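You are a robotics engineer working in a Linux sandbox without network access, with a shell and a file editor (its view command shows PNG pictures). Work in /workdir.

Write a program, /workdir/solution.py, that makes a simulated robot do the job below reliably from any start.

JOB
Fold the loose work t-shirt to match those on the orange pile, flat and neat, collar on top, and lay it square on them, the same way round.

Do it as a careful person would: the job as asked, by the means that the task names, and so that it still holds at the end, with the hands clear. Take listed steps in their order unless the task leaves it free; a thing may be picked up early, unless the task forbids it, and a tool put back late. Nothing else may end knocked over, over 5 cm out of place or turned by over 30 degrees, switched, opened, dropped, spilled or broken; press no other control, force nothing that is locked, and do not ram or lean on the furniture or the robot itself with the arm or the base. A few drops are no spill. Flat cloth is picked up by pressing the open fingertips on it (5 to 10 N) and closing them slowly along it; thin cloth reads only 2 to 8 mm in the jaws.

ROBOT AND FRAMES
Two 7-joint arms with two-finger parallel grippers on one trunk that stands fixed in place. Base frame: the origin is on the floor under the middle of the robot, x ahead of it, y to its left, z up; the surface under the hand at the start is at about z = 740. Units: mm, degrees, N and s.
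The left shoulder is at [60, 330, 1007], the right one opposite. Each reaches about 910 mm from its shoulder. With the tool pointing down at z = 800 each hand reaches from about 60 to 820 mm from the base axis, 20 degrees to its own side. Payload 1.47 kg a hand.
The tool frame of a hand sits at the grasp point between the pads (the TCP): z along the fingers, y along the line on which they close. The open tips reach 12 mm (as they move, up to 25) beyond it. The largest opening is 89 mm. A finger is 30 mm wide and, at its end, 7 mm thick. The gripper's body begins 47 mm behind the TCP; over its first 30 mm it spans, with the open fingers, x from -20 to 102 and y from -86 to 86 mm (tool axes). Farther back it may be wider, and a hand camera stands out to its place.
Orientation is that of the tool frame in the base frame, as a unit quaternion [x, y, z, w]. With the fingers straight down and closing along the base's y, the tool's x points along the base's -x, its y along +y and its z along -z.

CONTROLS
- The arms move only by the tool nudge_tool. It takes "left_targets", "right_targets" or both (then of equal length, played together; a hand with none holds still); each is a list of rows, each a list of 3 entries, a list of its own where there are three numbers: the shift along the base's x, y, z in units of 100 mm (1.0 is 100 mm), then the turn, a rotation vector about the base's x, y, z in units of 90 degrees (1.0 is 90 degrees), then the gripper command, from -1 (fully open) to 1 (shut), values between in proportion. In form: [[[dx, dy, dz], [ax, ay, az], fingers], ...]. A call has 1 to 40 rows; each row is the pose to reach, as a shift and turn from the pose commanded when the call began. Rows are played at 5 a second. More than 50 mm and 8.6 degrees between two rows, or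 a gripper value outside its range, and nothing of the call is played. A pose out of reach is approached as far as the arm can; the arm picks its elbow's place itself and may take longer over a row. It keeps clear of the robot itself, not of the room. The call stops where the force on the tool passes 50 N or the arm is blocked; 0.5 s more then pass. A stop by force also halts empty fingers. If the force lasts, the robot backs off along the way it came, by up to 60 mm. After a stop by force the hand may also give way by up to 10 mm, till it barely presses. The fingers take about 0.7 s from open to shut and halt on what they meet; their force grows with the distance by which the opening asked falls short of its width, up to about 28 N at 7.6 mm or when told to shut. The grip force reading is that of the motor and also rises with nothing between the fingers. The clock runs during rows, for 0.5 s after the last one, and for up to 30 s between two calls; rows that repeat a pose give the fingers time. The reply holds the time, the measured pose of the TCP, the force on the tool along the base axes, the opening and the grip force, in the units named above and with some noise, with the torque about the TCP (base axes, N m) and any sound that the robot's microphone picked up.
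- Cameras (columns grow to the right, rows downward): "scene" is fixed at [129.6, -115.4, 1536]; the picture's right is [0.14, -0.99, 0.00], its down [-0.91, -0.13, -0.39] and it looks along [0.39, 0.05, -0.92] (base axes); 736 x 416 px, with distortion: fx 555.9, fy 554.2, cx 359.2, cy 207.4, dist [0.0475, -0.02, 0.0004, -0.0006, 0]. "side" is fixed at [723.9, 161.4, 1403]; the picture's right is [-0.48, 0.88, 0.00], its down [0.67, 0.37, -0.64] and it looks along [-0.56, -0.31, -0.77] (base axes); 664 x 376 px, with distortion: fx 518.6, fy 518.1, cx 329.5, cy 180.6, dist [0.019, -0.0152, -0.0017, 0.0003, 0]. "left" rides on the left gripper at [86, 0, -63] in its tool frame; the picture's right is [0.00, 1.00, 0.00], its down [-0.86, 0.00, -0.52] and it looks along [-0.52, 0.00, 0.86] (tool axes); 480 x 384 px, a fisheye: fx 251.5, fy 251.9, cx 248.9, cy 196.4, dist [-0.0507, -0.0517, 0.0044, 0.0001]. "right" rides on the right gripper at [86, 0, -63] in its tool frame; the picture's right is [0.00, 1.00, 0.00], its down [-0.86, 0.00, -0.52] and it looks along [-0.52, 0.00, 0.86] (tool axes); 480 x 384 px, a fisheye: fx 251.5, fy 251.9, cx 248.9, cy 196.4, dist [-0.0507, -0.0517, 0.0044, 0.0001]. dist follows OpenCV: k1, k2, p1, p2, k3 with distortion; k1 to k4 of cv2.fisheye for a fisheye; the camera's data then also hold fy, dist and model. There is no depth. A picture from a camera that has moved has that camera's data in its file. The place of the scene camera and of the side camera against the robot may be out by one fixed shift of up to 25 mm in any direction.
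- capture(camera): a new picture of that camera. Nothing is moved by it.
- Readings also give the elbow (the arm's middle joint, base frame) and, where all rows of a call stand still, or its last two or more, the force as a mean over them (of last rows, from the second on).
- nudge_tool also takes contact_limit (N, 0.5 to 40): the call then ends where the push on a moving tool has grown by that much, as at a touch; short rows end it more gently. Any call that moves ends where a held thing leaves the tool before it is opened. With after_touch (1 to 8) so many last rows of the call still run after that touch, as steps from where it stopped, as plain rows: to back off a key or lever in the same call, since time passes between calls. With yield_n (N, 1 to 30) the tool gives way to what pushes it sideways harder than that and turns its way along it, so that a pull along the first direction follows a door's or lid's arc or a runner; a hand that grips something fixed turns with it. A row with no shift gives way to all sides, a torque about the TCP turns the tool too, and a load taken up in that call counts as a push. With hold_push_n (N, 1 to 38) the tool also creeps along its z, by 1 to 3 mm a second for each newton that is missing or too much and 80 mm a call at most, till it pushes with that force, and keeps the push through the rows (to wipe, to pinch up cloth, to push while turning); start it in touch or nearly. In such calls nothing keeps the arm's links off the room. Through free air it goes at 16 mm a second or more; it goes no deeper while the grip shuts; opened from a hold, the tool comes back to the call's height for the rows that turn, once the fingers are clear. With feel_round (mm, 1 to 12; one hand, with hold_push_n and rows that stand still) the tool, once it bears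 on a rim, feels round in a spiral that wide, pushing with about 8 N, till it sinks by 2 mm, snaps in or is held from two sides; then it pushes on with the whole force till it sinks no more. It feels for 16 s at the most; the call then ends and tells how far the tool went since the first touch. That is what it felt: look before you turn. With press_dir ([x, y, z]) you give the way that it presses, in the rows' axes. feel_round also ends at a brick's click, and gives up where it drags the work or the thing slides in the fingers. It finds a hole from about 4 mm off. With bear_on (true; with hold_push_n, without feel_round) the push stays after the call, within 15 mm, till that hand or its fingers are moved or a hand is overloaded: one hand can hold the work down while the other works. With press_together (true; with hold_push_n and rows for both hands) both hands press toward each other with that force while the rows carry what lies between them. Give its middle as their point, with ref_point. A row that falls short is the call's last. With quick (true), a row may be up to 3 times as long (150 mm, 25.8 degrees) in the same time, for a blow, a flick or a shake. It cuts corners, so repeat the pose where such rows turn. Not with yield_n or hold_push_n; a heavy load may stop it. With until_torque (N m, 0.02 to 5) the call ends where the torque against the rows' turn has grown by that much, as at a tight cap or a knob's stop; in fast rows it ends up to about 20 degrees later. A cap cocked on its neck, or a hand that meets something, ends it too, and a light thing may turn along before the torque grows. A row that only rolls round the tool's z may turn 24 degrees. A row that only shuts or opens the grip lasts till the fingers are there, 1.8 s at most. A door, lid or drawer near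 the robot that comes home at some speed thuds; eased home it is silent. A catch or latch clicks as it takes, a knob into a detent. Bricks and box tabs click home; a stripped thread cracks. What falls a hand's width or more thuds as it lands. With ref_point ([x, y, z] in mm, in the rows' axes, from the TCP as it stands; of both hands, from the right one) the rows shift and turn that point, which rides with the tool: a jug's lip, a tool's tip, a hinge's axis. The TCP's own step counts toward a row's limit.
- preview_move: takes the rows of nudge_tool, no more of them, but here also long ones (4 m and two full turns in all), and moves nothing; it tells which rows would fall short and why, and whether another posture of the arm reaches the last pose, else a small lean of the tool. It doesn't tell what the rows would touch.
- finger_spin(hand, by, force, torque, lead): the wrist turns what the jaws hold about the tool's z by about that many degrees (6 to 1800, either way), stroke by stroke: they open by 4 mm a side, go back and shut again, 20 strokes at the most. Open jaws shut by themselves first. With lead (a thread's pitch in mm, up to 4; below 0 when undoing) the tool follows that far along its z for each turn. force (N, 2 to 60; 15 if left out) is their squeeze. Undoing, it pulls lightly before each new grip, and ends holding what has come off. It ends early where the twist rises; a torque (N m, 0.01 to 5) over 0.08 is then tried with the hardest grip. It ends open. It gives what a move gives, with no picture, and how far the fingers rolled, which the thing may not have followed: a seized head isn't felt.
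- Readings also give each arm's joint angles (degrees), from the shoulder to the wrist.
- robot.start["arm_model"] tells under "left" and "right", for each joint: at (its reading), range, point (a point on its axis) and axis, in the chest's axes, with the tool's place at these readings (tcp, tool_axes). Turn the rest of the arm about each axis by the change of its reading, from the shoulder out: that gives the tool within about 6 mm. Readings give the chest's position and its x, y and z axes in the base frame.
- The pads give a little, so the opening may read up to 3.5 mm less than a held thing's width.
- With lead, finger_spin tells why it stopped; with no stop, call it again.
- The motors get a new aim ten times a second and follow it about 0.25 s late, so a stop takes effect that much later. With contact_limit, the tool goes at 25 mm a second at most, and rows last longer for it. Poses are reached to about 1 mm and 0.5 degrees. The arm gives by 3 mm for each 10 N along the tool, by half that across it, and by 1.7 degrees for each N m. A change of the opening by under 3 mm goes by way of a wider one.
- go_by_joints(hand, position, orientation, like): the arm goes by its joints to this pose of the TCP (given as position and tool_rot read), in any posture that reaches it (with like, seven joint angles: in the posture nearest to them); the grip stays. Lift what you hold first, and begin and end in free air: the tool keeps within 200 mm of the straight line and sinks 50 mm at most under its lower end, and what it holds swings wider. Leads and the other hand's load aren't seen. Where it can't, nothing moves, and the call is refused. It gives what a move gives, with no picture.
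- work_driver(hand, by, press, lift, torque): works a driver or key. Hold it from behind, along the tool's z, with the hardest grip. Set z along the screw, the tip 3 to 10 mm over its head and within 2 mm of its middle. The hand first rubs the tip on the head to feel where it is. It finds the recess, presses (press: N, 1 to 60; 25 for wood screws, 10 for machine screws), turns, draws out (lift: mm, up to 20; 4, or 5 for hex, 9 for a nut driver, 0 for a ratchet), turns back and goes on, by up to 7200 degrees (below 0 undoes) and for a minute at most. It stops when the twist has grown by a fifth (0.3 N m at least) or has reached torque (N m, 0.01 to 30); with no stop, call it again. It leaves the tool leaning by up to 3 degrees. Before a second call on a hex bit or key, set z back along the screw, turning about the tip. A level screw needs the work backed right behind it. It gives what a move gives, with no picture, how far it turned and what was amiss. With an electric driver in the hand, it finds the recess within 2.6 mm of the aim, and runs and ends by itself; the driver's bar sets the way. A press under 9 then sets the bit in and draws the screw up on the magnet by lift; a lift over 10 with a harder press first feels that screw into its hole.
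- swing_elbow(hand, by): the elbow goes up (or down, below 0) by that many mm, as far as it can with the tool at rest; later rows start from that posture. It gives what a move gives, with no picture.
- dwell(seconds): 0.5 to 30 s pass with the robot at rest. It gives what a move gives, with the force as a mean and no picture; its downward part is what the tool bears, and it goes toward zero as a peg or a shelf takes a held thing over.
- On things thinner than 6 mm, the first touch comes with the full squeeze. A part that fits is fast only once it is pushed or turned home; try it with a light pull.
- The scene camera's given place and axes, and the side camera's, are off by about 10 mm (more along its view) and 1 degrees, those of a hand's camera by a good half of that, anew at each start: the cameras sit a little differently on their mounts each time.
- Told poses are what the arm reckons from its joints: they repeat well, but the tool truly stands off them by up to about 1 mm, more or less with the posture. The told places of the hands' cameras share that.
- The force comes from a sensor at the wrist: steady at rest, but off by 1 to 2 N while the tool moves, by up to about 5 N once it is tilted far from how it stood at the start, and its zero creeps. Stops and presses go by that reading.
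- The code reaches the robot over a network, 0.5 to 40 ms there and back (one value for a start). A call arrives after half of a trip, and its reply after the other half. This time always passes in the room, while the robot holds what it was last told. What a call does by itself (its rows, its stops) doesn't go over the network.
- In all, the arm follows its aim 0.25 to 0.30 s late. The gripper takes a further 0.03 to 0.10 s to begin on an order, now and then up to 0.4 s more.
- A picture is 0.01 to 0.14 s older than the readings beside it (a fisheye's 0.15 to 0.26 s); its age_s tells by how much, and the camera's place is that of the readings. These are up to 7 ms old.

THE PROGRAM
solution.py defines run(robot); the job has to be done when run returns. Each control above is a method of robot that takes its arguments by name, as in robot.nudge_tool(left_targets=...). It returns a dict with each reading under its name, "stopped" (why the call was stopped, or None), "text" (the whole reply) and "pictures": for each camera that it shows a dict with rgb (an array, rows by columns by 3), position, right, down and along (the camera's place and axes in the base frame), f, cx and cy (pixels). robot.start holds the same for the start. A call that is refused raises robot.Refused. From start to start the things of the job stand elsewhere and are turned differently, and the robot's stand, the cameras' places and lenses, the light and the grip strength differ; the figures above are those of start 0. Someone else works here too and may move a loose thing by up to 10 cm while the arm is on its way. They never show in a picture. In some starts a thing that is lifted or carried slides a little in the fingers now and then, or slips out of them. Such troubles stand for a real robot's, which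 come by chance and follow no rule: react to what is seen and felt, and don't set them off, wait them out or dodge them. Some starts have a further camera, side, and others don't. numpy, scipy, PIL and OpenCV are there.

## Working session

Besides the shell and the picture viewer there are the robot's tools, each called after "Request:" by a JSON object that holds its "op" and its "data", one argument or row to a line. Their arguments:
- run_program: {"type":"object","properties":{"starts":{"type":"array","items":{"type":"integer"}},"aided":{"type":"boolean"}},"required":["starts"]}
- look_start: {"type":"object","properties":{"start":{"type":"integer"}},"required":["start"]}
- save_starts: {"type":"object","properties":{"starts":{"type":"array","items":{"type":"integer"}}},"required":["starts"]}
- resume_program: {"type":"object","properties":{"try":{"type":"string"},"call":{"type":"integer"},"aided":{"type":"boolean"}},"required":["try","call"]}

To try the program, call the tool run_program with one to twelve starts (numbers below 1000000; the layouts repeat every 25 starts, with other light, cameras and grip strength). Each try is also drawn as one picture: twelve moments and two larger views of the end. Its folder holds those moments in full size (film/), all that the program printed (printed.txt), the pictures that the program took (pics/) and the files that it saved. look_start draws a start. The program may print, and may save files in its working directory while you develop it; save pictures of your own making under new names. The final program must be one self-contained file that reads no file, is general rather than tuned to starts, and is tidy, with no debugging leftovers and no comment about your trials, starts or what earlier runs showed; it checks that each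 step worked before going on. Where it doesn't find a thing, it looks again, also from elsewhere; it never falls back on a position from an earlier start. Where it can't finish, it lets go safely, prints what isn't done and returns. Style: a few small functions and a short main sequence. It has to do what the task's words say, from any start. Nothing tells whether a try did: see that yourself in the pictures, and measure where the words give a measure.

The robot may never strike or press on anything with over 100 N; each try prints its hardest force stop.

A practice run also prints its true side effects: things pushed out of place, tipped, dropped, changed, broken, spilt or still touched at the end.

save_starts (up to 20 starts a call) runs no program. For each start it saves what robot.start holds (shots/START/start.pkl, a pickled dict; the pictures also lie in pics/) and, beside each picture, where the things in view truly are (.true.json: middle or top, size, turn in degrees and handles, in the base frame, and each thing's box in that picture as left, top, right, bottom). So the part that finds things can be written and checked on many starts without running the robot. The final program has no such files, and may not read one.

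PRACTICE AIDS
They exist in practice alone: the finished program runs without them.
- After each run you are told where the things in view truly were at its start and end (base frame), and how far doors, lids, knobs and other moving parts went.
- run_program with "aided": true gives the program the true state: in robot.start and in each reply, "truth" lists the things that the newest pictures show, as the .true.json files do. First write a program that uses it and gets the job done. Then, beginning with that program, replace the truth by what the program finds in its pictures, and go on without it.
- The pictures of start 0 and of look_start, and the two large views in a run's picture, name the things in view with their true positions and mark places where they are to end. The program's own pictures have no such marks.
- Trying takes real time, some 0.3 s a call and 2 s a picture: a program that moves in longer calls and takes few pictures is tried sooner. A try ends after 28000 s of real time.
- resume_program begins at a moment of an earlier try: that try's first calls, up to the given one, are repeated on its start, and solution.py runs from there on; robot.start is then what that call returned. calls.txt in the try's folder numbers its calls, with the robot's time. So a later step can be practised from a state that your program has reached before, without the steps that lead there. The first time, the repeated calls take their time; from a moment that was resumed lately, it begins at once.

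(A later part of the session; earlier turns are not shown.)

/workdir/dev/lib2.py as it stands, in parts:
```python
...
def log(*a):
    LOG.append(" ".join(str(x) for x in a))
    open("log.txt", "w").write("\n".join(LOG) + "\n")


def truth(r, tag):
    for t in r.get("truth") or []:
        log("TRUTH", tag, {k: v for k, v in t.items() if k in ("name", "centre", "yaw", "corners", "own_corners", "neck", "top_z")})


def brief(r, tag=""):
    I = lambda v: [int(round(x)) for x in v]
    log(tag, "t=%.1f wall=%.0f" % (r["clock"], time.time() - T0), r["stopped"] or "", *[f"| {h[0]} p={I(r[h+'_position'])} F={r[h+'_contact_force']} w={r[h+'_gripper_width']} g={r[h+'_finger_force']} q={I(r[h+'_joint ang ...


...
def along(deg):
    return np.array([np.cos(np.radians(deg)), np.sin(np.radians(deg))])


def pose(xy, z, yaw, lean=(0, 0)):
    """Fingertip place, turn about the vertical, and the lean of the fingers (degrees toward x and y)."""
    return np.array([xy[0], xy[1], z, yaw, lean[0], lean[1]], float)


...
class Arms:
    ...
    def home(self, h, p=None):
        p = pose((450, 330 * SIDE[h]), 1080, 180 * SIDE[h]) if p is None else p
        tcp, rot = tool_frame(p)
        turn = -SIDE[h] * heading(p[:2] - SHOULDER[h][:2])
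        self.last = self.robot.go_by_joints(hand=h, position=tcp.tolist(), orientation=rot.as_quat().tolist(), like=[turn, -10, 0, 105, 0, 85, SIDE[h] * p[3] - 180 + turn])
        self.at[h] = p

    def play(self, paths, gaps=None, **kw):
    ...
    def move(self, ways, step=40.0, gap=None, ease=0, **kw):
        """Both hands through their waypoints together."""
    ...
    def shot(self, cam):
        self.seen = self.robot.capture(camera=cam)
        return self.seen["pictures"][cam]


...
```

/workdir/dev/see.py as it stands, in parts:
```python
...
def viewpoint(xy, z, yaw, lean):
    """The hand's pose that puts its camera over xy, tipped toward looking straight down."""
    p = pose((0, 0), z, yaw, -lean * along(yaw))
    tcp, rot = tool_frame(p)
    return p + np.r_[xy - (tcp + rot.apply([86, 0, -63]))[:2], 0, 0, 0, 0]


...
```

View /workdir/dev/m.png

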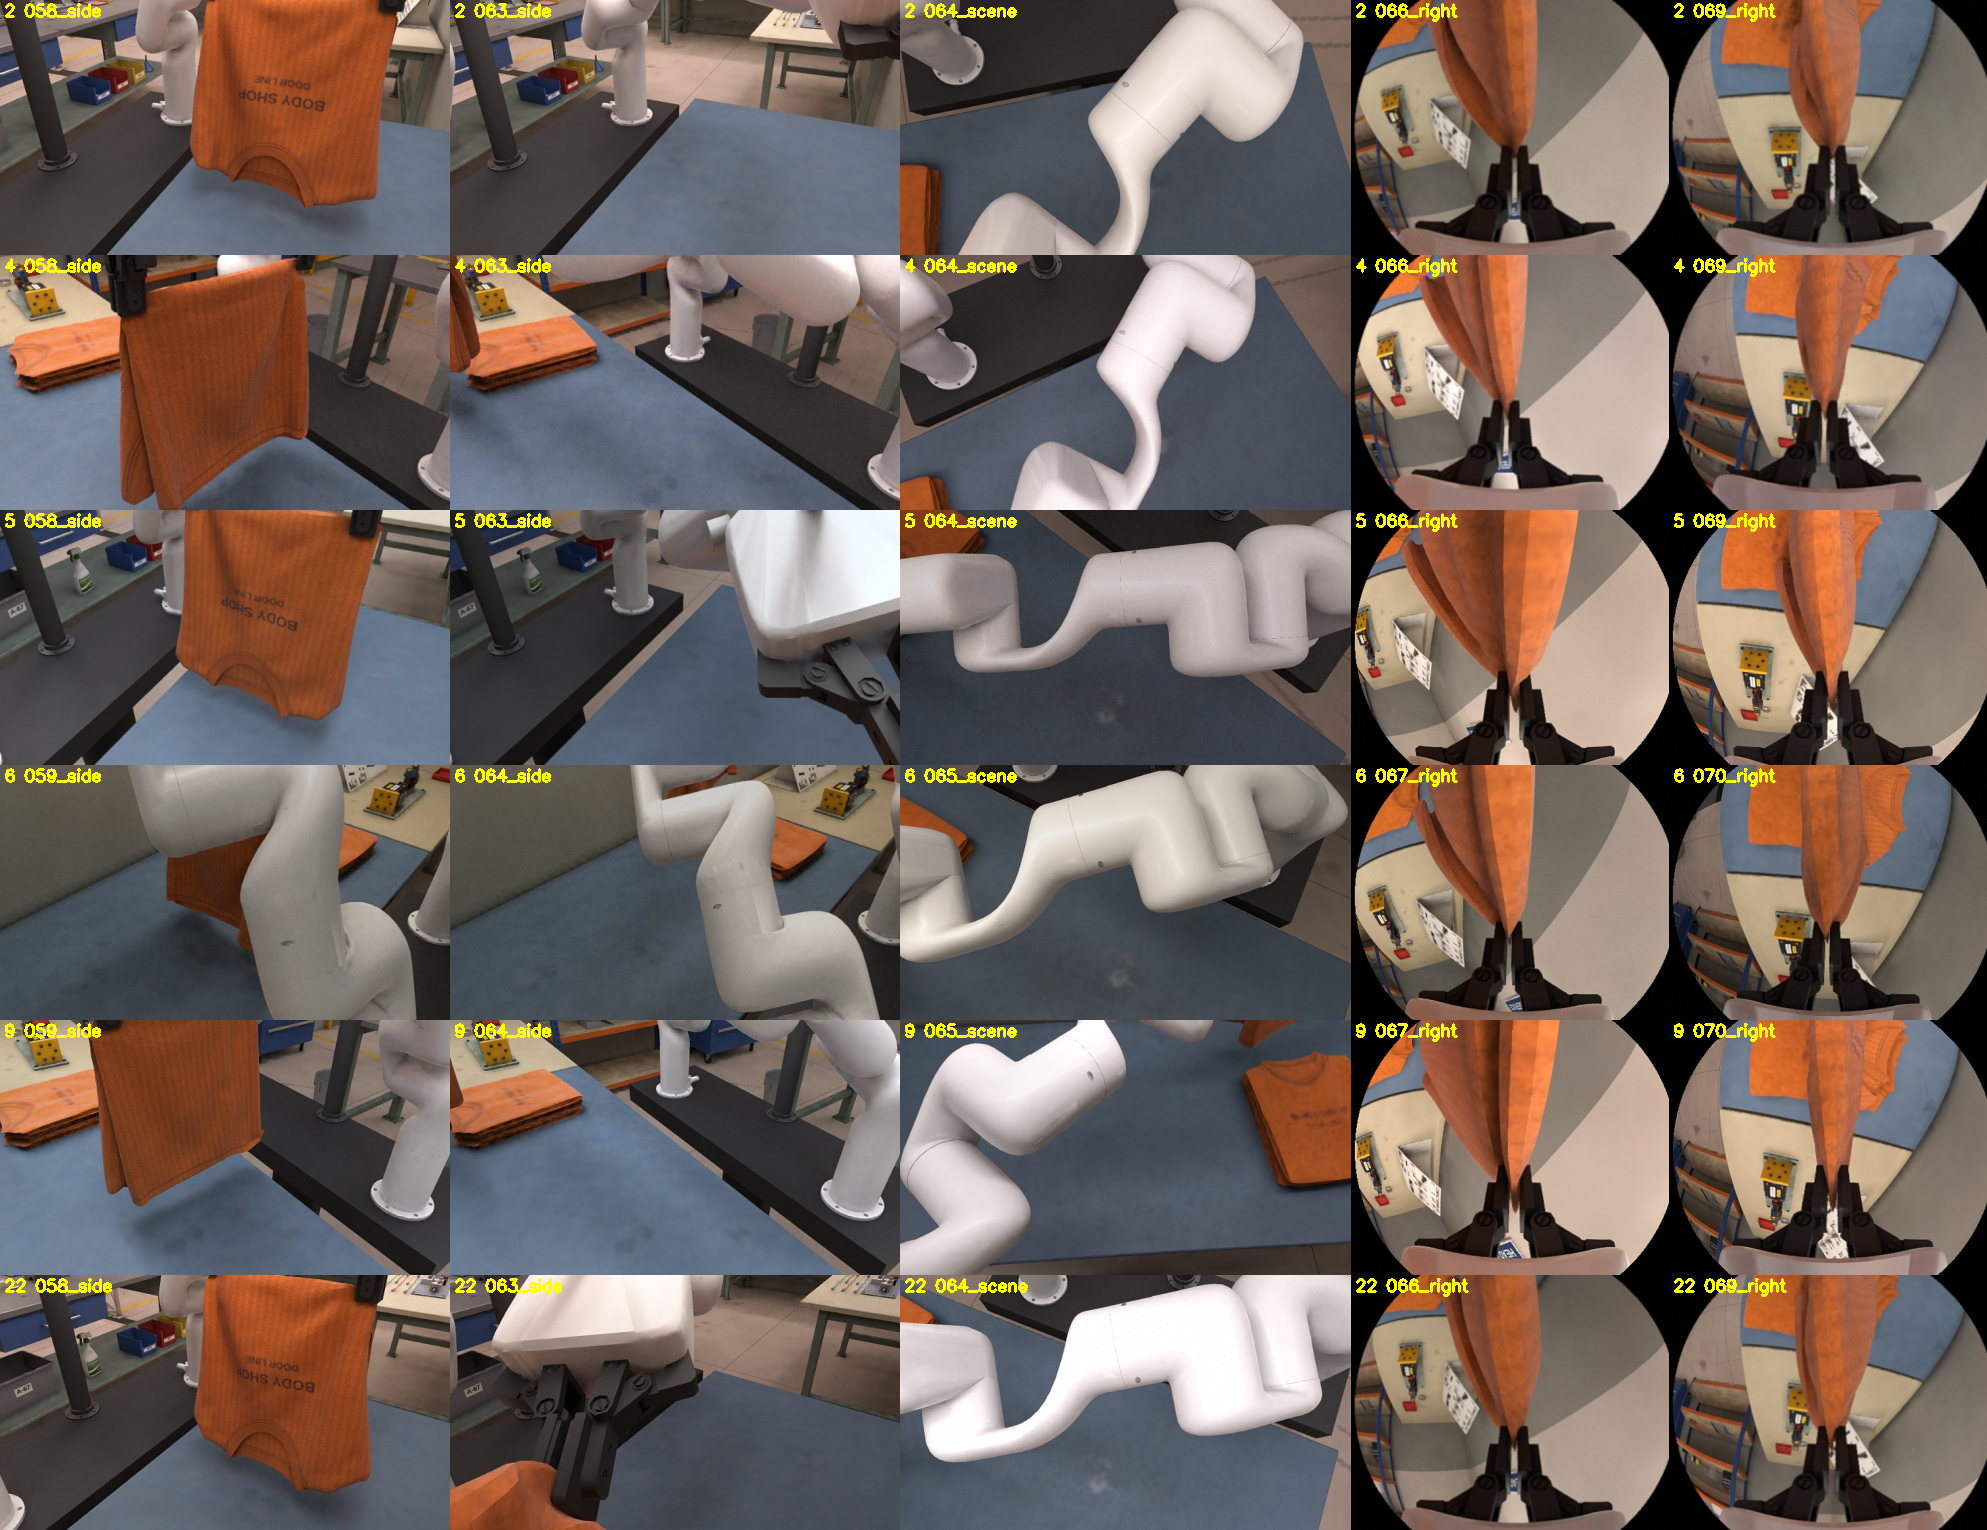

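```bash
cd /workdir; cat > dev/rel.py <<'EOF'
import sys,glob,re,ast,numpy as np
run=sys.argv[1]; tags=sys.argv[2:]
for d in sorted(glob.glob(f'runs/{int(run):03d}_*'),key=lambda d:int(d.split('start')[1])):
    L=open(d+'/log.txt').read().split('\n')
    piles=[ast.literal_eval(l[l.index('{'):]) for l in L if l.startswith('TRUTH') and 'folded' in l]
    if not piles: continue
    p=max(piles,key=lambda x:x['centre'][2]); P=np.array(p['centre'][:2]); a=np.radians(p['yaw']+90); f=np.array([np.cos(a),np.sin(a)]); lft=np.array([-f[1],f[0]])
    F=lambda c:'(%4d %4d %3d)'%((c[:2]-P)@f,(c[:2]-P)@lft,c[2]-799)
    print(d[5:],[l for l in L if l.startswith('layout')][0],[l[l.index('tilt'):][:8] for l in L if l.startswith('pile') and 'tilt' in l])
    for tag in tags:
        for l in L:
            if l.startswith('TRUTH '+tag) and 'loose' in l:
                t=ast.literal_eval(l[l.index('{'):])
                print('  %-8s neck'%tag,F(np.array(t['neck'])),'own',*[F(np.array(c)) for c in t['own_corners']],'| corners',*[F(np.array(c)) for c in t['corners']],'top',t['top_z']-799)
EOF
python dev/rel.py 11 over landing laid end
```

```text
011_start0 layout 0 (119, 35, 6, 7, 44, 0, 885) ['tilt 10 ']
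  over     neck ( 206    1  57) own ( 105  211  75) ( 189 -115 121) ( 205  -39 128) ( 170  222  89) | corners (  96  203  81) ( 169 -117 128) ( 273 -126 132) ( 250  261 110) top 438.0
  landing  neck ( 178  -10   2) own (  13  153 -41) (  40 -139   4) (  97  -58   1) (  24  191 -58) | corners ( -19  219  55) (   4 -161  51) ( 177 -116  -1) ( 133  180 -24) top 279.0
  laid     neck ( 175   -9   2) own (  12  155 -48) (  21 -146  -6) (  92  -66   2) (  27  191 -58) | corners (-190  146  -5) (-191 -136   6) ( 142 -156  18) ( 135  171 -32) top 40.0
  end      neck ( 175   -9   2) own (  12  155 -48) (  22 -146  -6) (  92  -66   2) (  27  191 -58) | corners (-192  146   6) (-194 -140  16) ( 145 -154  13) ( 135  171 -33) top 40.0
011_start1 layout 1 (129, 35, 14, 7, 44, 0, 885) ['tilt 15 ']
  over     neck ( 227   60  92) own ( 171  207  80) ( 219  -62 138) ( 224   -2 163) ( 191  109 147) | corners ( 123  205 148) ( 163  -69 157) ( 305  -64 140) ( 225  247 111) top 462.0
  landing  neck ( 148   33   1) own (  47  159 -58) (  59  -92   1) (  42  -30   3) (  58   83   3) | corners ( -40  179 144) (   4 -106  57) ( 137 -118   7) ( 123  156 -24) top 298.0
  laid     neck ( 143   34   1) own (  52  152 -57) (  57  -97   2) (  40  -30   3) (  57   82   3) | corners (-186  139  -5) (-191 -139   7) ( 133 -124   9) ( 114  162 -20) top 47.0
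011_start2 layout 2 (119, 20, 6, 10, 44, 25, 885) ['tilt 22 ']
  over     neck ( 239   70 106) own ( 156  206  60) ( 194  -20 153) ( 231   58 178) ( 184  156 128) | corners ( 106  252 310) ( 289  -55 194) ( 334   12 172) ( 166  278 104) top 471.0
  landing  neck ( 153   24   2) own (  90  175 -50) (  27  -48   1) (  84    3  28) (  89  118   4) | corners ( -40  201 184) (  31  -95 138) ( 160  -51   1) (  91  188 -25) top 322.0
  laid     neck ( 144   22   1) own (  84  173 -47) (  29  -46   1) (  67   -8  14) (  84  111   8) | corners (-179  150   3) (-176 -141  11) ( 138 -105  10) (  89  185 -37) top 45.0
  end      neck ( 144   22   1) own (  85  172 -47) (  29  -46   1) (  68   -7  13) (  84  111   8) | corners (-195  137  14) (-178 -138  16) ( 139 -104  11) (  89  185 -37) top 47.0
011_start3 layout 3 (129, 20, 14, 10, 44, 25, 885) ['tilt 15 ']
  over     neck ( 218   71  80) own ( 154  219  71) ( 190  -87 133) ( 219    4 133) ( 192  107 135) | corners ( 124  212  95) ( 197  -91 159) ( 316  -35 127) ( 220  250 104) top 455.0
  landing  neck ( 153   42   1) own (  22  195 -58) (  47 -117   1) (  80  -32   5) (  65   87   3) | corners ( -43  172 180) (  24 -160  38) ( 171  -90   4) ( 143  148 -11) top 292.0
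  laid     neck ( 150   45   1) own (  31  182 -57) (  46 -118   1) (  79  -32   6) (  63   85   3) | corners (-189  129   5) (-184 -138   7) ( 152 -102  27) (  73  207 -56) top 43.0
  end      neck ( 150   45   1) own (  31  182 -57) (  46 -118   1) (  79  -32   6) (  63   85   3) | corners (-193  133  -2) (-185 -135   9) ( 153 -102  23) (  74  207 -57) top 43.0
011_start4 layout 4 (119, 35, 6, 7, 60, 0, 895) ['tilt 21 ']
  over     neck ( 226   88  95) own ( 163  184  93) ( 227  -40 166) ( 219   53 168) ( 178  136 143) | corners ( 126  274 372) ( 191  -48 180) ( 313  -11 171) ( 176  275 105) top 474.0
  landing  neck ( 144   46   1) own (  42  150 -52) (  19  -90   7) (  38    0  13) (  53  101   1) | corners ( -16  -89  21) ( 125  -84   1) ( 166  125  -4) ( -34  209 217) top 321.0
  laid     neck ( 142   44   1) own (  44  155 -51) (  16  -93   4) (  40   -5   3) (  54  102   1) | corners (-184 -140  -3) ( 117 -111   2) ( 110  176 -34) (-190  143   0) top 55.0
  end      neck ( 142   44   1) own (  44  155 -51) (  16  -93   4) (  40   -5   3) (  54  102   1) | corners (-196 -134   8) ( 118 -111   2) ( 103  182 -42) (-204  147  25) top 57.0
011_start5 layout 5 (129, 35, 14, 7, 60, 25, 895) ['tilt 18 ']
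  over     neck ( 239   47 104) own ( 169  175  77) ( 232  -62 158) ( 208   41 177) ( 188  113 153) | corners ( 135  231 345) ( 179  -63 174) ( 332  -78 182) ( 176  254 358) top 475.0
  landing  neck ( 142   13   1) own (  33  165 -57) (  32  -90   1) (  47    7  19) (  63   95   8) | corners ( -30  201 217) ( -18  -98   8) ( 101 -130   6) ( 142  147 -10) top 315.0
  laid     neck ( 137   15   1) own (  34  164 -57) (  32  -90   1) (  30    5   6) (  45   91  13) | corners (-178  153  20) (-192 -140   1) (  95 -155   1) ( 134  139   0) top 59.0
011_start6 layout 6 (119, 20, 6, 10, 60, 0, 885) ['tilt 12 ']
  over     neck ( 230   55  78) own ( 173  172  88) ( 191  -78 139) ( 216   28 146) ( 199   85 130) | corners ( 135  191 172) ( 179  -80 143) ( 291  -89 142) ( 223  237  97) top 448.0
  landing  neck ( 164   32   1) own (  30  146 -56) (  13  -93   2) (  74   -3   2) (  79   77   1) | corners ( -30  171 107) (   0 -124  46) ( 160 -110   3) ( 114  176 -30) top 289.0
  laid     neck ( 154   29   1) own (  33  148 -57) (  12  -92   1) (  71   -3   9) (  78   75   1) | corners (-184 -135   9) ( 130 -142   8) ( 144  141  -5) (-182  139   3) top 46.0
  end      neck ( 154   29   1) own (  33  148 -57) (  12  -92   1) (  72   -2   7) (  78   75   1) | corners (-191 -137  12) ( 130 -142   8) ( 144  141  -5) (-194  139  -1) top 47.0
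011_start7 layout 7 (129, 20, 14, 10, 60, 25, 885) ['tilt 18 ']
  over     neck ( 223   76 107) own ( 168  173  79) ( 243  -61 152) ( 226   21 168) ( 189  110 155) | corners ( 125  222 337) ( 191  -56 166) ( 300  -72 184) ( 203  260 125) top 466.0
  landing  neck ( 132   41   2) own (  48  158 -57) (  48  -92   1) (  65  -13  13) (  70   94   1) | corners ( -27  191 214) (  -1  -96   1) (  95 -115  10) (  86  180 -29) top 310.0
  laid     neck ( 128   39   2) own (  49  156 -57) (  45  -92   1) (  64  -19   5) (  62   92   1) | corners (-179 -132  21) (  85 -123   3) ( 148  118   1) (-186  135   2) top 53.0
  end      neck ( 129   39   1) own (  49  156 -57) (  45  -92   1) (  65  -18   5) (  62   92   1) | corners (-189 -128  19) (  86 -122   3) ( 149  118   2) (-202  136  10) top 52.0
011_start8 layout 8 (124, 28, 0, 7, 44, 25, 885) ['tilt 9 f']
  over     neck ( 212   20  34) own ( 117  212  78) ( 193 -134 123) ( 210  -50 111) ( 172  203  89) | corners ( 117  212  78) ( 193 -134 123) ( 264 -124 115) ( 240  263 113) top 433.0
  landing  neck ( 191   17 -32) own (   6  142 -51) (  65 -151 -24) (  90  -72   4) (  35  175 -58) | corners ( -36  178  81) (   8 -151  30) ( 176 -108   9) ( 166  152 -30) top 274.0
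  laid     neck ( 202   16  -4) own (   6  142 -52) (  65 -146 -24) (  90  -72   4) (  35  176 -58) | corners (-184  142   3) (-125 -177 -10) ( 212  -35   3) (  33  227 -47) top 39.0
  end      neck ( 201   15  -5) own (   6  142 -52) (  65 -146 -24) (  90  -72   4) (  35  176 -58) | corners (-186  131   7) (-124 -179  -9) ( 212  -35   2) (  34  227 -47) top 42.0
011_start9 layout 9 (124, 28, 22, 10, 60, 0, 885) ['tilt 13 ']
  over     neck ( 223   57 101) own ( 178  138  94) ( 243  -83 149) ( 222   26 168) ( 207   61 184) | corners ( 135  198 301) ( 211 -119 167) ( 306  -83 154) ( 230  218 125) top 461.0
  landing  neck ( 133   26   1) own (  74  156 -10) (  65  -98   1) (  49   -8   7) (  57   55   1) | corners ( -43  166 167) (   7 -136  36) ( 121 -121   4) ( 131  147  -8) top 297.0
  laid     neck ( 129   28   1) own (  74  156  -9) (  59  -99   7) (  45  -11   1) (  44   52   1) | corners (-182  148   1) (-189 -133   3) ( 114 -130   9) ( 118  149 -10) top 52.0
  end      neck ( 129   28   1) own (  74  156 -10) (  59  -99   7) (  45  -11   1) (  44   52   1) | corners (-209  137  11) (-200 -129  21) ( 114 -130  10) ( 125  141  -2) top 52.0
011_start19 layout 19 (124, 28, 10, 5, 44, 25, 885) ['tilt 18 ']
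  over     neck ( 231   51  86) own ( 159  197  77) ( 184  -53 157) ( 225   24 158) ( 187  123 125) | corners ( 126  230 345) ( 173  -49 162) ( 307  -48 167) ( 203  245 106) top 467.0
  landing  neck ( 161   28   1) own (  54  166 -55) (  -3  -86   1) (  78  -19   1) (  68   97   2) | corners ( -48  177 180) ( -29  -90   3) ( 176  -45   4) ( 155  147 -19) top 303.0
  laid     neck ( 157   27   1) own (  55  161 -53) (  -3  -86   1) (  73  -25   1) (  67   98   2) | corners (-190  134   4) (-184 -136  10) ( 148 -106  12) ( 118  182 -38) top 48.0
011_start22 layout 22 (124, 28, 10, 8, 52, 0, 885) ['tilt 27 ']
  over     neck ( 228  100 112) own ( 128  237  43) ( 206   11 164) ( 220  108 186) ( 176  172 128) | corners (  88  264 333) ( 197    3 168) ( 327    1 198) ( 127  293 335) top 485.0
  landing  neck ( 124   44   1) own (  52  184 -58) (  11  -62   9) (  55   30  34) (  74  140   2) | corners (  -9  -61  16) ( 136  -74  36) ( 149  122   2) ( -54  199 192) top 332.0
  laid     neck ( 120   42   1) own (  54  180 -57) (   5  -73   1) (  27    5   5) (  68  145   0) | corners (-186 -132  11) ( 112 -108   3) ( 100  171 -20) (-186  131   4) top 53.0
  end      neck ( 120   42   1) own (  54  180 -57) (   5  -73   1) (  28    7   5) (  68  145   0) | corners (-194 -135  11) ( 112 -108   3) ( 100  171 -20) (-204  125  16) top 55.0
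```

```bash
cd /workdir; cat > dev/e6.py <<'EOF'

AIR = 0


def job(robot):
    A = Arms(robot)
    A.home("right", viewpoint(np.array([470, -560]), 1130, -90, 15))
    A.shot("right"); truth(A.seen, "pile")
    pile = max([x for x in A.seen["truth"] if "folded" in x["name"]], key=lambda x: x["centre"][2])
    P = np.array(pile["centre"][:2], float); ph = pile["yaw"] + 90
    l = along(ph + 90)
    # height by touch
    for off in ((0, 0), (-165, 110), (100, -100)):
        q = P + along(ph) * off[0] + l * off[1]
        A.move({"right": [pose(q, 880, -180), pose(q, 815, -180)]}, step=40, gap=0)
        brief(A.move({"right": [pose(q, 780, -180)]}, step=5, contact_limit=1.5), "touch %s" % (off,))
        A.move({"right": [pose(q, 880, -180)]})
    z = {0: 790, 1: 748, 2: 790, 3: 748}[int(abs(robot.start["truth"][0]["neck"][1])) % 4]
    log("z", z)
    A.move({"right": [pose(P + l * 175, 880, ph - 90), pose(P + l * 175, z, ph - 90)]}, step=40, gap=89)
    for s in range(160, 90, -10):
        p = pose(P + l * s, z, ph - 90)
        A.play({"right": [p, p, p, p]})
        brief(A.last, "push %d" % s)
    A.move({"right": [pose(P + l * 130, z, ph - 90), pose(P + l * 130, 900, ph - 90), viewpoint(P, 1130, -90, 15)]})
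    A.shot("right"); truth(A.seen, "after")
EOF
cat dev/lib2.py dev/see.py dev/e6.py > solution.py
```

```text
(no output)
```

Request:
{"op": "run_program", "data": {
  "starts": [0,3,5],
  "aided": true
}}

```text
start 0: the program ran to its end; ended at 37 s after 21 calls; force stops 0; side effects: none; picture: runs/012_start0/film.png
truly, at the start (base frame, mm): loose work t-shirt middle [455.0, 51.0, 744.0], its own corners (two of the hem, then the upper outer ends) [[474.0, 364.0, 747.0], [642.0, -100.0, 746.0], [534.0, -328.0, 741.0], [531.0, 395.0, 741.0]], the middle of its top edge [664.0, 34.0, 742.0], 64% lying open
truly, at the end (base frame, mm): loose work t-shirt middle [455.0, 51.0, 744.0], its own corners (two of the hem, then the upper outer ends) [[474.0, 364.0, 747.0], [642.0, -100.0, 746.0], [534.0, -328.0, 741.0], [531.0, 395.0, 741.0]], the middle of its top edge [664.0, 34.0, 742.0], 64% lying open; folded orange t-shirt middle [428.0, -577.0, 789.0], turned -87.0 degrees; folded orange t-shirt middle [437.0, -577.0, 769.0], turned -86.0 degrees; folded orange t-shirt middle [442.0, -574.0, 749.0], turned -88.0 degrees

start 3: the program ran to its end; ended at 37 s after 21 calls; force stops 0; side effects: none; picture: runs/012_start3/film.png
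truly, at the start (base frame, mm): loose work t-shirt middle [468.0, 4.0, 744.0], its own corners (two of the hem, then the upper outer ends) [[448.0, 318.0, 747.0], [672.0, -122.0, 746.0], [593.0, -362.0, 741.0], [501.0, 356.0, 741.0]], the middle of its top edge [677.0, 13.0, 742.0], 64% lying open
truly, at the end (base frame, mm): loose work t-shirt middle [468.0, 4.0, 744.0], its own corners (two of the hem, then the upper outer ends) [[448.0, 318.0, 747.0], [672.0, -122.0, 746.0], [593.0, -362.0, 741.0], [501.0, 356.0, 741.0]], the middle of its top edge [677.0, 13.0, 742.0], 64% lying open; folded orange t-shirt middle [402.0, -681.0, 789.0], turned -89.0 degrees; folded orange t-shirt middle [411.0, -677.0, 769.0], turned -88.0 degrees; folded orange t-shirt middle [418.0, -657.0, 749.0], turned -90.0 degrees

start 5: the program ran to its end; ended at 37 s after 21 calls; force stops 0; side effects: none; picture: runs/012_start5/film.png
truly, at the start (base frame, mm): loose work t-shirt middle [509.0, 132.0, 744.0], its own corners (two of the hem, then the upper outer ends) [[560.0, 442.0, 747.0], [680.0, -38.0, 746.0], [548.0, -254.0, 741.0], [620.0, 467.0, 741.0]], the middle of its top edge [715.0, 93.0, 742.0], 64% lying open
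truly, at the end (base frame, mm): loose work t-shirt middle [509.0, 132.0, 744.0], its own corners (two of the hem, then the upper outer ends) [[560.0, 442.0, 747.0], [680.0, -38.0, 746.0], [548.0, -254.0, 741.0], [620.0, 467.0, 741.0]], the middle of its top edge [715.0, 93.0, 742.0], 64% lying open; folded orange t-shirt middle [547.0, -603.0, 789.0], turned -88.0 degrees; folded orange t-shirt middle [556.0, -597.0, 769.0], turned -87.0 degrees; folded orange t-shirt middle [562.0, -578.0, 749.0], turned -89.0 degrees
```

```bash
cd /workdir; cat runs/012_start*/log.txt | grep -v loose | sed 's/| l p=[^|]*//; s/q=\[[^]]*\]//g' | cut -c1-200
```

```text
TRUTH pile {'name': 'folded orange t-shirt', 'centre': [428.0, -577.0, 789.0], 'yaw': -87.0}
TRUTH pile {'name': 'folded orange t-shirt', 'centre': [437.0, -577.0, 769.0], 'yaw': -86.0}
TRUTH pile {'name': 'folded orange t-shirt', 'centre': [442.0, -574.0, 749.0], 'yaw': -88.0}
TROUBLE: stopped in row 6 (right hand): the force on the tool changed by as much as was asked; the commanded pose now lies on the row's line, as far along as the tool got []
touch (0, 0) t=9.0 wall=10 stopped in row 6 (right hand): the force on the tool changed by as much as was asked; the commanded pose now lies on the row's line, as far along as the tool got | r p=[428,
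TROUBLE: stopped in row 6 (right hand): the force on the tool changed by as much as was asked; the commanded pose now lies on the row's line, as far along as the tool got []
touch (-165, 110) t=14.0 wall=16 stopped in row 6 (right hand): the force on the tool changed by as much as was asked; the commanded pose now lies on the row's line, as far along as the tool got | r p
TROUBLE: stopped in row 6 (right hand): the force on the tool changed by as much as was asked; the commanded pose now lies on the row's line, as far along as the tool got []
touch (100, -100) t=19.9 wall=23 stopped in row 6 (right hand): the force on the tool changed by as much as was asked; the commanded pose now lies on the row's line, as far along as the tool got | r p
z 790
push 160 t=26.1 wall=29  | r p=[420, -417, 815] F=[0.0, 0.1, 0.3] w=88.8 g=0.0 
push 150 t=27.5 wall=31  | r p=[420, -427, 815] F=[0.2, 0.1, 0.1] w=88.8 g=0.0 
push 140 t=28.9 wall=32  | r p=[420, -438, 816] F=[-0.1, 0.0, 0.2] w=88.8 g=0.0 
push 130 t=30.2 wall=33  | r p=[421, -447, 814] F=[0.0, 0.2, 0.0] w=88.8 g=0.1 
push 120 t=31.6 wall=34  | r p=[422, -457, 815] F=[0.0, 0.1, 0.1] w=88.8 g=0.1 
push 110 t=33.0 wall=36  | r p=[422, -468, 815] F=[0.1, 0.0, 0.2] w=88.8 g=0.1 
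push 100 t=34.4 wall=37  | r p=[423, -477, 816] F=[0.1, 0.0, 0.2] w=88.8 g=0.0 
TRUTH after {'name': 'folded orange t-shirt', 'centre': [428.0, -577.0, 789.0], 'yaw': -87.0}
TRUTH after {'name': 'folded orange t-shirt', 'centre': [437.0, -577.0, 769.0], 'yaw': -86.0}
TRUTH after {'name': 'folded orange t-shirt', 'centre': [442.0, -574.0, 749.0], 'yaw': -88.0}
TRUTH pile {'name': 'folded orange t-shirt', 'centre': [402.0, -623.0, 789.0], 'yaw': -87.0}
TRUTH pile {'name': 'folded orange t-shirt', 'centre': [412.0, -623.0, 769.0], 'yaw': -86.0}
TRUTH pile {'name': 'folded orange t-shirt', 'centre': [417.0, -620.0, 749.0], 'yaw': -89.0}
TROUBLE: stopped in row 6 (right hand): the force on the tool changed by as much as was asked; the commanded pose now lies on the row's line, as far along as the tool got []
touch (0, 0) t=8.8 wall=10 stopped in row 6 (right hand): the force on the tool changed by as much as was asked; the commanded pose now lies on the row's line, as far along as the tool got | r p=[401,
TROUBLE: stopped in row 6 (right hand): the force on the tool changed by as much as was asked; the commanded pose now lies on the row's line, as far along as the tool got []
touch (-165, 110) t=13.6 wall=15 stopped in row 6 (right hand): the force on the tool changed by as much as was asked; the commanded pose now lies on the row's line, as far along as the tool got | r p
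TROUBLE: stopped in row 5 (right hand): the force on the tool changed by as much as was asked; the commanded pose now lies on the row's line, as far along as the tool got []
touch (100, -100) t=19.1 wall=22 stopped in row 5 (right hand): the force on the tool changed by as much as was asked; the commanded pose now lies on the row's line, as far along as the tool got | r p
z 748
push 160 t=25.3 wall=28  | r p=[393, -464, 773] F=[0.1, 0.1, 0.0] w=88.7 g=0.0 
push 150 t=26.7 wall=31  | r p=[394, -473, 772] F=[0.3, 2.1, 0.3] w=88.7 g=0.3 
push 140 t=28.0 wall=33  | r p=[395, -483, 774] F=[0.4, 0.9, 0.3] w=88.7 g=0.1 
push 130 t=29.4 wall=36  | r p=[395, -493, 773] F=[0.0, 0.3, 0.1] w=88.7 g=0.1 
push 120 t=30.7 wall=39  | r p=[396, -503, 773] F=[0.8, 1.3, 0.2] w=88.7 g=0.0 
push 110 t=32.0 wall=42  | r p=[395, -513, 773] F=[-0.7, 1.4, 0.5] w=88.7 g=0.1 
push 100 t=33.4 wall=44  | r p=[398, -524, 773] F=[0.3, 0.9, 0.2] w=88.7 g=0.0 
TRUTH after {'name': 'folded orange t-shirt', 'centre': [402.0, -681.0, 789.0], 'yaw': -89.0}
TRUTH after {'name': 'folded orange t-shirt', 'centre': [411.0, -677.0, 769.0], 'yaw': -88.0}
TRUTH after {'name': 'folded orange t-shirt', 'centre': [418.0, -657.0, 749.0], 'yaw': -90.0}
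TRUTH pile {'name': 'folded orange t-shirt', 'centre': [548.0, -547.0, 789.0], 'yaw': -86.0}
TRUTH pile {'name': 'folded orange t-shirt', 'centre': [557.0, -546.0, 769.0], 'yaw': -85.0}
TRUTH pile {'name': 'folded orange t-shirt', 'centre': [563.0, -543.0, 749.0], 'yaw': -87.0}
TROUBLE: stopped in row 6 (right hand): the force on the tool changed by as much as was asked; the commanded pose now lies on the row's line, as far along as the tool got []
touch (0, 0) t=8.0 wall=9 stopped in row 6 (right hand): the force on the tool changed by as much as was asked; the commanded pose now lies on the row's line, as far along as the tool got | r p=[548, 
TROUBLE: stopped in row 6 (right hand): the force on the tool changed by as much as was asked; the commanded pose now lies on the row's line, as far along as the tool got []
touch (-165, 110) t=13.0 wall=15 stopped in row 6 (right hand): the force on the tool changed by as much as was asked; the commanded pose now lies on the row's line, as far along as the tool got | r p
TROUBLE: stopped in row 6 (right hand): the force on the tool changed by as much as was asked; the commanded pose now lies on the row's line, as far along as the tool got []
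touch (100, -100) t=18.8 wall=21 stopped in row 6 (right hand): the force on the tool changed by as much as was asked; the commanded pose now lies on the row's line, as far along as the tool got | r p
z 748
push 160 t=25.1 wall=28  | r p=[536, -388, 773] F=[0.1, 0.0, -0.1] w=88.8 g=0.0 
push 150 t=26.4 wall=31  | r p=[537, -397, 772] F=[0.0, 1.0, 0.7] w=88.8 g=0.0 
push 140 t=27.8 wall=33  | r p=[538, -408, 773] F=[-0.1, -0.1, 0.3] w=88.8 g=0.0 
push 130 t=29.1 wall=35  | r p=[539, -417, 773] F=[0.2, 0.8, 0.3] w=88.8 g=0.1 
push 120 t=30.4 wall=38  | r p=[539, -427, 773] F=[-0.2, 1.8, -0.1] w=88.8 g=0.2 
push 110 t=31.8 wall=41  | r p=[540, -438, 773] F=[-0.2, 0.1, 0.1] w=88.8 g=0.1 
push 100 t=33.1 wall=43  | r p=[541, -446, 773] F=[0.6, 0.3, 0.1] w=88.8 g=0.0 
TROUBLE: None ['right hand out of reach, approached as far as the arm can: row 13 (row 13: the arm is stretched; short by 9.0 mm and 0.0 degrees)']
TRUTH after {'name': 'folded orange t-shirt', 'centre': [547.0, -603.0, 789.0], 'yaw': -88.0}
TRUTH after {'name': 'folded orange t-shirt', 'centre': [556.0, -597.0, 769.0], 'yaw': -87.0}
TRUTH after {'name': 'folded orange t-shirt', 'centre': [562.0, -578.0, 749.0], 'yaw': -89.0}
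```

```bash
cd /workdir; ls; ls dev; ls runs | tail -40; cat dev/lib2.py
```

```text
dev
pics
runs
shots
solution.py
start0
e3.py
e4.py
e5.py
e6.py
kin.py
lay.py
lib0.py
lib1.py
lib2.py
m.png
mont.py
o.png
o1.py
o2.png
ov.py
q.sh
rel.py
see.py
sheet.py
sheet_right.png
sheet_scene.png
008_start5
008_start6
008_start7
008_start8
008_start9
009_start10
009_start12
009_start13
009_start14
009_start15
009_start16
009_start17
009_start18
009_start19
009_start20
009_start21
009_start23
010_start0
010_start19
010_start22
010_start23
010_start24
010_start3
010_start5
010_start6
011_start0
011_start1
011_start19
011_start2
011_start22
011_start3
011_start4
011_start5
011_start6
011_start7
011_start8
011_start9
012_start0
012_start3
012_start5
import time
import traceback
import numpy as np
import cv2
from scipy.spatial.transform import Rotation as Rot

HANDS = ("left", "right")
SIDE = {"left": 1, "right": -1}
SHOULDER = {"left": np.array([60.0, 330, 1007]), "right": np.array([60.0, -330, 1007])}
DOWN = Rot.from_quat([0, 1, 0, 0])
TIP = 25.0
TABLE = 741.0
T0 = time.time()
LOG = []


class Trouble(Exception):
    pass


def log(*a):
    LOG.append(" ".join(str(x) for x in a))
    open("log.txt", "w").write("\n".join(LOG) + "\n")


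def truth(r, tag):
    for t in r.get("truth") or []:
        log("TRUTH", tag, {k: v for k, v in t.items() if k in ("name", "centre", "yaw", "corners", "own_corners", "neck", "top_z")})


def brief(r, tag=""):
    I = lambda v: [int(round(x)) for x in v]
    log(tag, "t=%.1f wall=%.0f" % (r["clock"], time.time() - T0), r["stopped"] or "", *[f"| {h[0]} p={I(r[h+'_position'])} F={r[h+'_contact_force']} w={r[h+'_gripper_width']} g={r[h+'_finger_force']} q={I(r[h+'_joint angles'])}" for h in HANDS])


def unit(v):
    v = np.asarray(v, float)
    return v / np.linalg.norm(v)


def heading(v):
    return float(np.degrees(np.arctan2(v[1], v[0])))


def along(deg):
    return np.array([np.cos(np.radians(deg)), np.sin(np.radians(deg))])


def pose(xy, z, yaw, lean=(0, 0)):
    """Fingertip place, turn about the vertical, and the lean of the fingers (degrees toward x and y)."""
    return np.array([xy[0], xy[1], z, yaw, lean[0], lean[1]], float)


def up(p, dz):
    return p + [0, 0, dz, 0, 0, 0]


def tool_frame(p):
    rot = Rot.from_rotvec([p[5], -p[4], 0], degrees=True) * Rot.from_euler("z", p[3], degrees=True) * DOWN
    return p[:3] - rot.apply([0, 0, TIP]), rot


def stretch(hand, p):
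    tcp, rot = tool_frame(p)
    z = rot.apply([0, 0, 1])
    d = tcp - 247 * z - SHOULDER[hand]
    return np.hypot(d @ z, np.linalg.norm(d - (d @ z) * z) - 76)


def reachable(hand, p, way=None, most=625):
    out = unit(p[:2] - SHOULDER[hand][:2])
    way = out if way is None else way * np.sign(way @ out)
    tries = [p + np.r_[0, 0, 0, 0, a * way] for a in np.arange(0, 80, 1.0)]
    need = np.array([stretch(hand, q) for q in tries])
    return tries[int(np.argmax(need <= most)) if need.min() <= most else int(need.argmin())]


class Arms:
    def __init__(self, robot):
        self.robot = robot
        self.last = robot.start
        fresh = robot.start["clock"] < 0.01
        self.at = {h: self.measured(h, 0 if fresh else 150 * SIDE[h]) for h in HANDS}
        self.gap = {h: (0 if self.width(h) < 12 else self.width(h)) for h in HANDS}

    def width(self, h):
        return self.last[h + "_gripper_width"]

    def frame(self, h):
        return np.array(self.last[h + "_position"], float), Rot.from_quat(self.last[h + "_tool_rot"])

    def measured(self, h, near):
        tcp, rot = self.frame(h)
        z = rot.apply([0, 0, 1])
        lean = z[:2] * np.degrees(np.arccos(np.clip(-z[2], -1, 1))) / max(np.hypot(*z[:2]), 1e-9)
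        flat = Rot.from_rotvec([lean[1], -lean[0], 0], degrees=True).inv() * rot * DOWN.inv()
        yaw = flat.as_rotvec(degrees=True)[2]
        tip = tcp + TIP * z
        return pose(tip, tip[2], near + (yaw - near + 180) % 360 - 180, lean)

    def home(self, h, p=None):
        p = pose((450, 330 * SIDE[h]), 1080, 180 * SIDE[h]) if p is None else p
        tcp, rot = tool_frame(p)
        turn = -SIDE[h] * heading(p[:2] - SHOULDER[h][:2])
        self.last = self.robot.go_by_joints(hand=h, position=tcp.tolist(), orientation=rot.as_quat().tolist(), like=[turn, -10, 0, 105, 0, 85, SIDE[h] * p[3] - 180 + turn])
        self.at[h] = p

    def play(self, paths, gaps=None, **kw):
        n = max(len(p) for p in paths.values())
        for a in range(0, n, 40):
            args, rows = {}, range(a, min(n, a + 40))
            for h, path in paths.items():
                p0, r0 = self.frame(h)
                args[h + "_targets"] = []
                for i in rows:
                    self.at[h] = path[min(i, len(path) - 1)]
                    if gaps and h in gaps:
                        self.gap[h] = gaps[h][min(i, len(gaps[h]) - 1)]
                    p, r = tool_frame(self.at[h])
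                    args[h + "_targets"].append([((p - p0) / 100).tolist(), ((r * r0.inv()).as_rotvec(degrees=True) / 90).tolist(), float(np.clip(1 - self.gap[h] / 44.5, -1, 1))])
            self.last = self.robot.nudge_tool(**args, **kw)
            short = [x for x in self.last["text"].split("\n") if "out of reach" in x or "short" in x]
            if self.last["stopped"] or short or "hold_push_n" in kw:
                for h in paths:
                    self.at[h] = self.measured(h, self.at[h][3])
            if self.last["stopped"] or short:
                log("TROUBLE:", self.last["stopped"], short)
                break
        return self.last

    def move(self, ways, step=40.0, gap=None, ease=0, **kw):
        """Both hands through their waypoints together."""
        ways = {h: np.vstack([self.at[h], w]) for h, w in ways.items()}
        turn = 22.0 if kw.get("quick") else 7.5
        cost = np.zeros(len(next(iter(ways.values()))) - 1)
        for w in ways.values():
            d = np.diff(w, axis=0)
            angle = np.abs(d[:, 3]) + np.linalg.norm(d[:, 4:], axis=1)
            cost = np.maximum(cost, np.maximum(np.linalg.norm(d[:, :3], axis=1) / step, angle / turn))
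        s = np.r_[0, np.cumsum(cost + 1e-6)]
        n = int(np.ceil(s[-1])) + ease
        speed = np.minimum(1, np.minimum(np.arange(1, n + 1), np.arange(n, 0, -1)) / (ease + 1))
        t = np.cumsum(speed) / speed.sum() * s[-1]
        paths = {h: np.array([np.interp(t, s, c) for c in w.T]).T for h, w in ways.items()}
        gaps = None if gap is None else {h: [gap] for h in ways}
        return self.play(paths, gaps, **kw)

    def shot(self, cam):
        self.seen = self.robot.capture(camera=cam)
        return self.seen["pictures"][cam]


def both(*ps):
    return {h: [p[h] for p in ps] for h in HANDS}


def pinch(A, goals, width=36, force=4.0):
    A.move({h: [up(p, 60)] for h, p in goals.items()}, step=110, gap=width, quick=True)
    if AIR:
        return brief(A.last, "air pinch")
    A.move({h: [up(p, 1)] for h, p in goals.items()}, step=25)
    gaps = [width] * 2 + list(np.arange(width - 6, 7, -6.0)) + [0]
    brief(A.play({h: [A.at[h]] * len(gaps) for h in goals}, {h: gaps for h in goals}, hold_push_n=force, press_dir=[0, 0, -1]), "pinch")


def let_go(A, hands, width=30, rise=70):
    A.play({h: [A.at[h]] * 2 for h in hands}, {h: [width] for h in hands})
    brief(A.move({h: [up(A.at[h], rise)] for h in hands}, step=20), "let go")


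def run(robot):
    try:
        job(robot)
    except Exception:
        log(traceback.format_exc())
        print("crashed")
```

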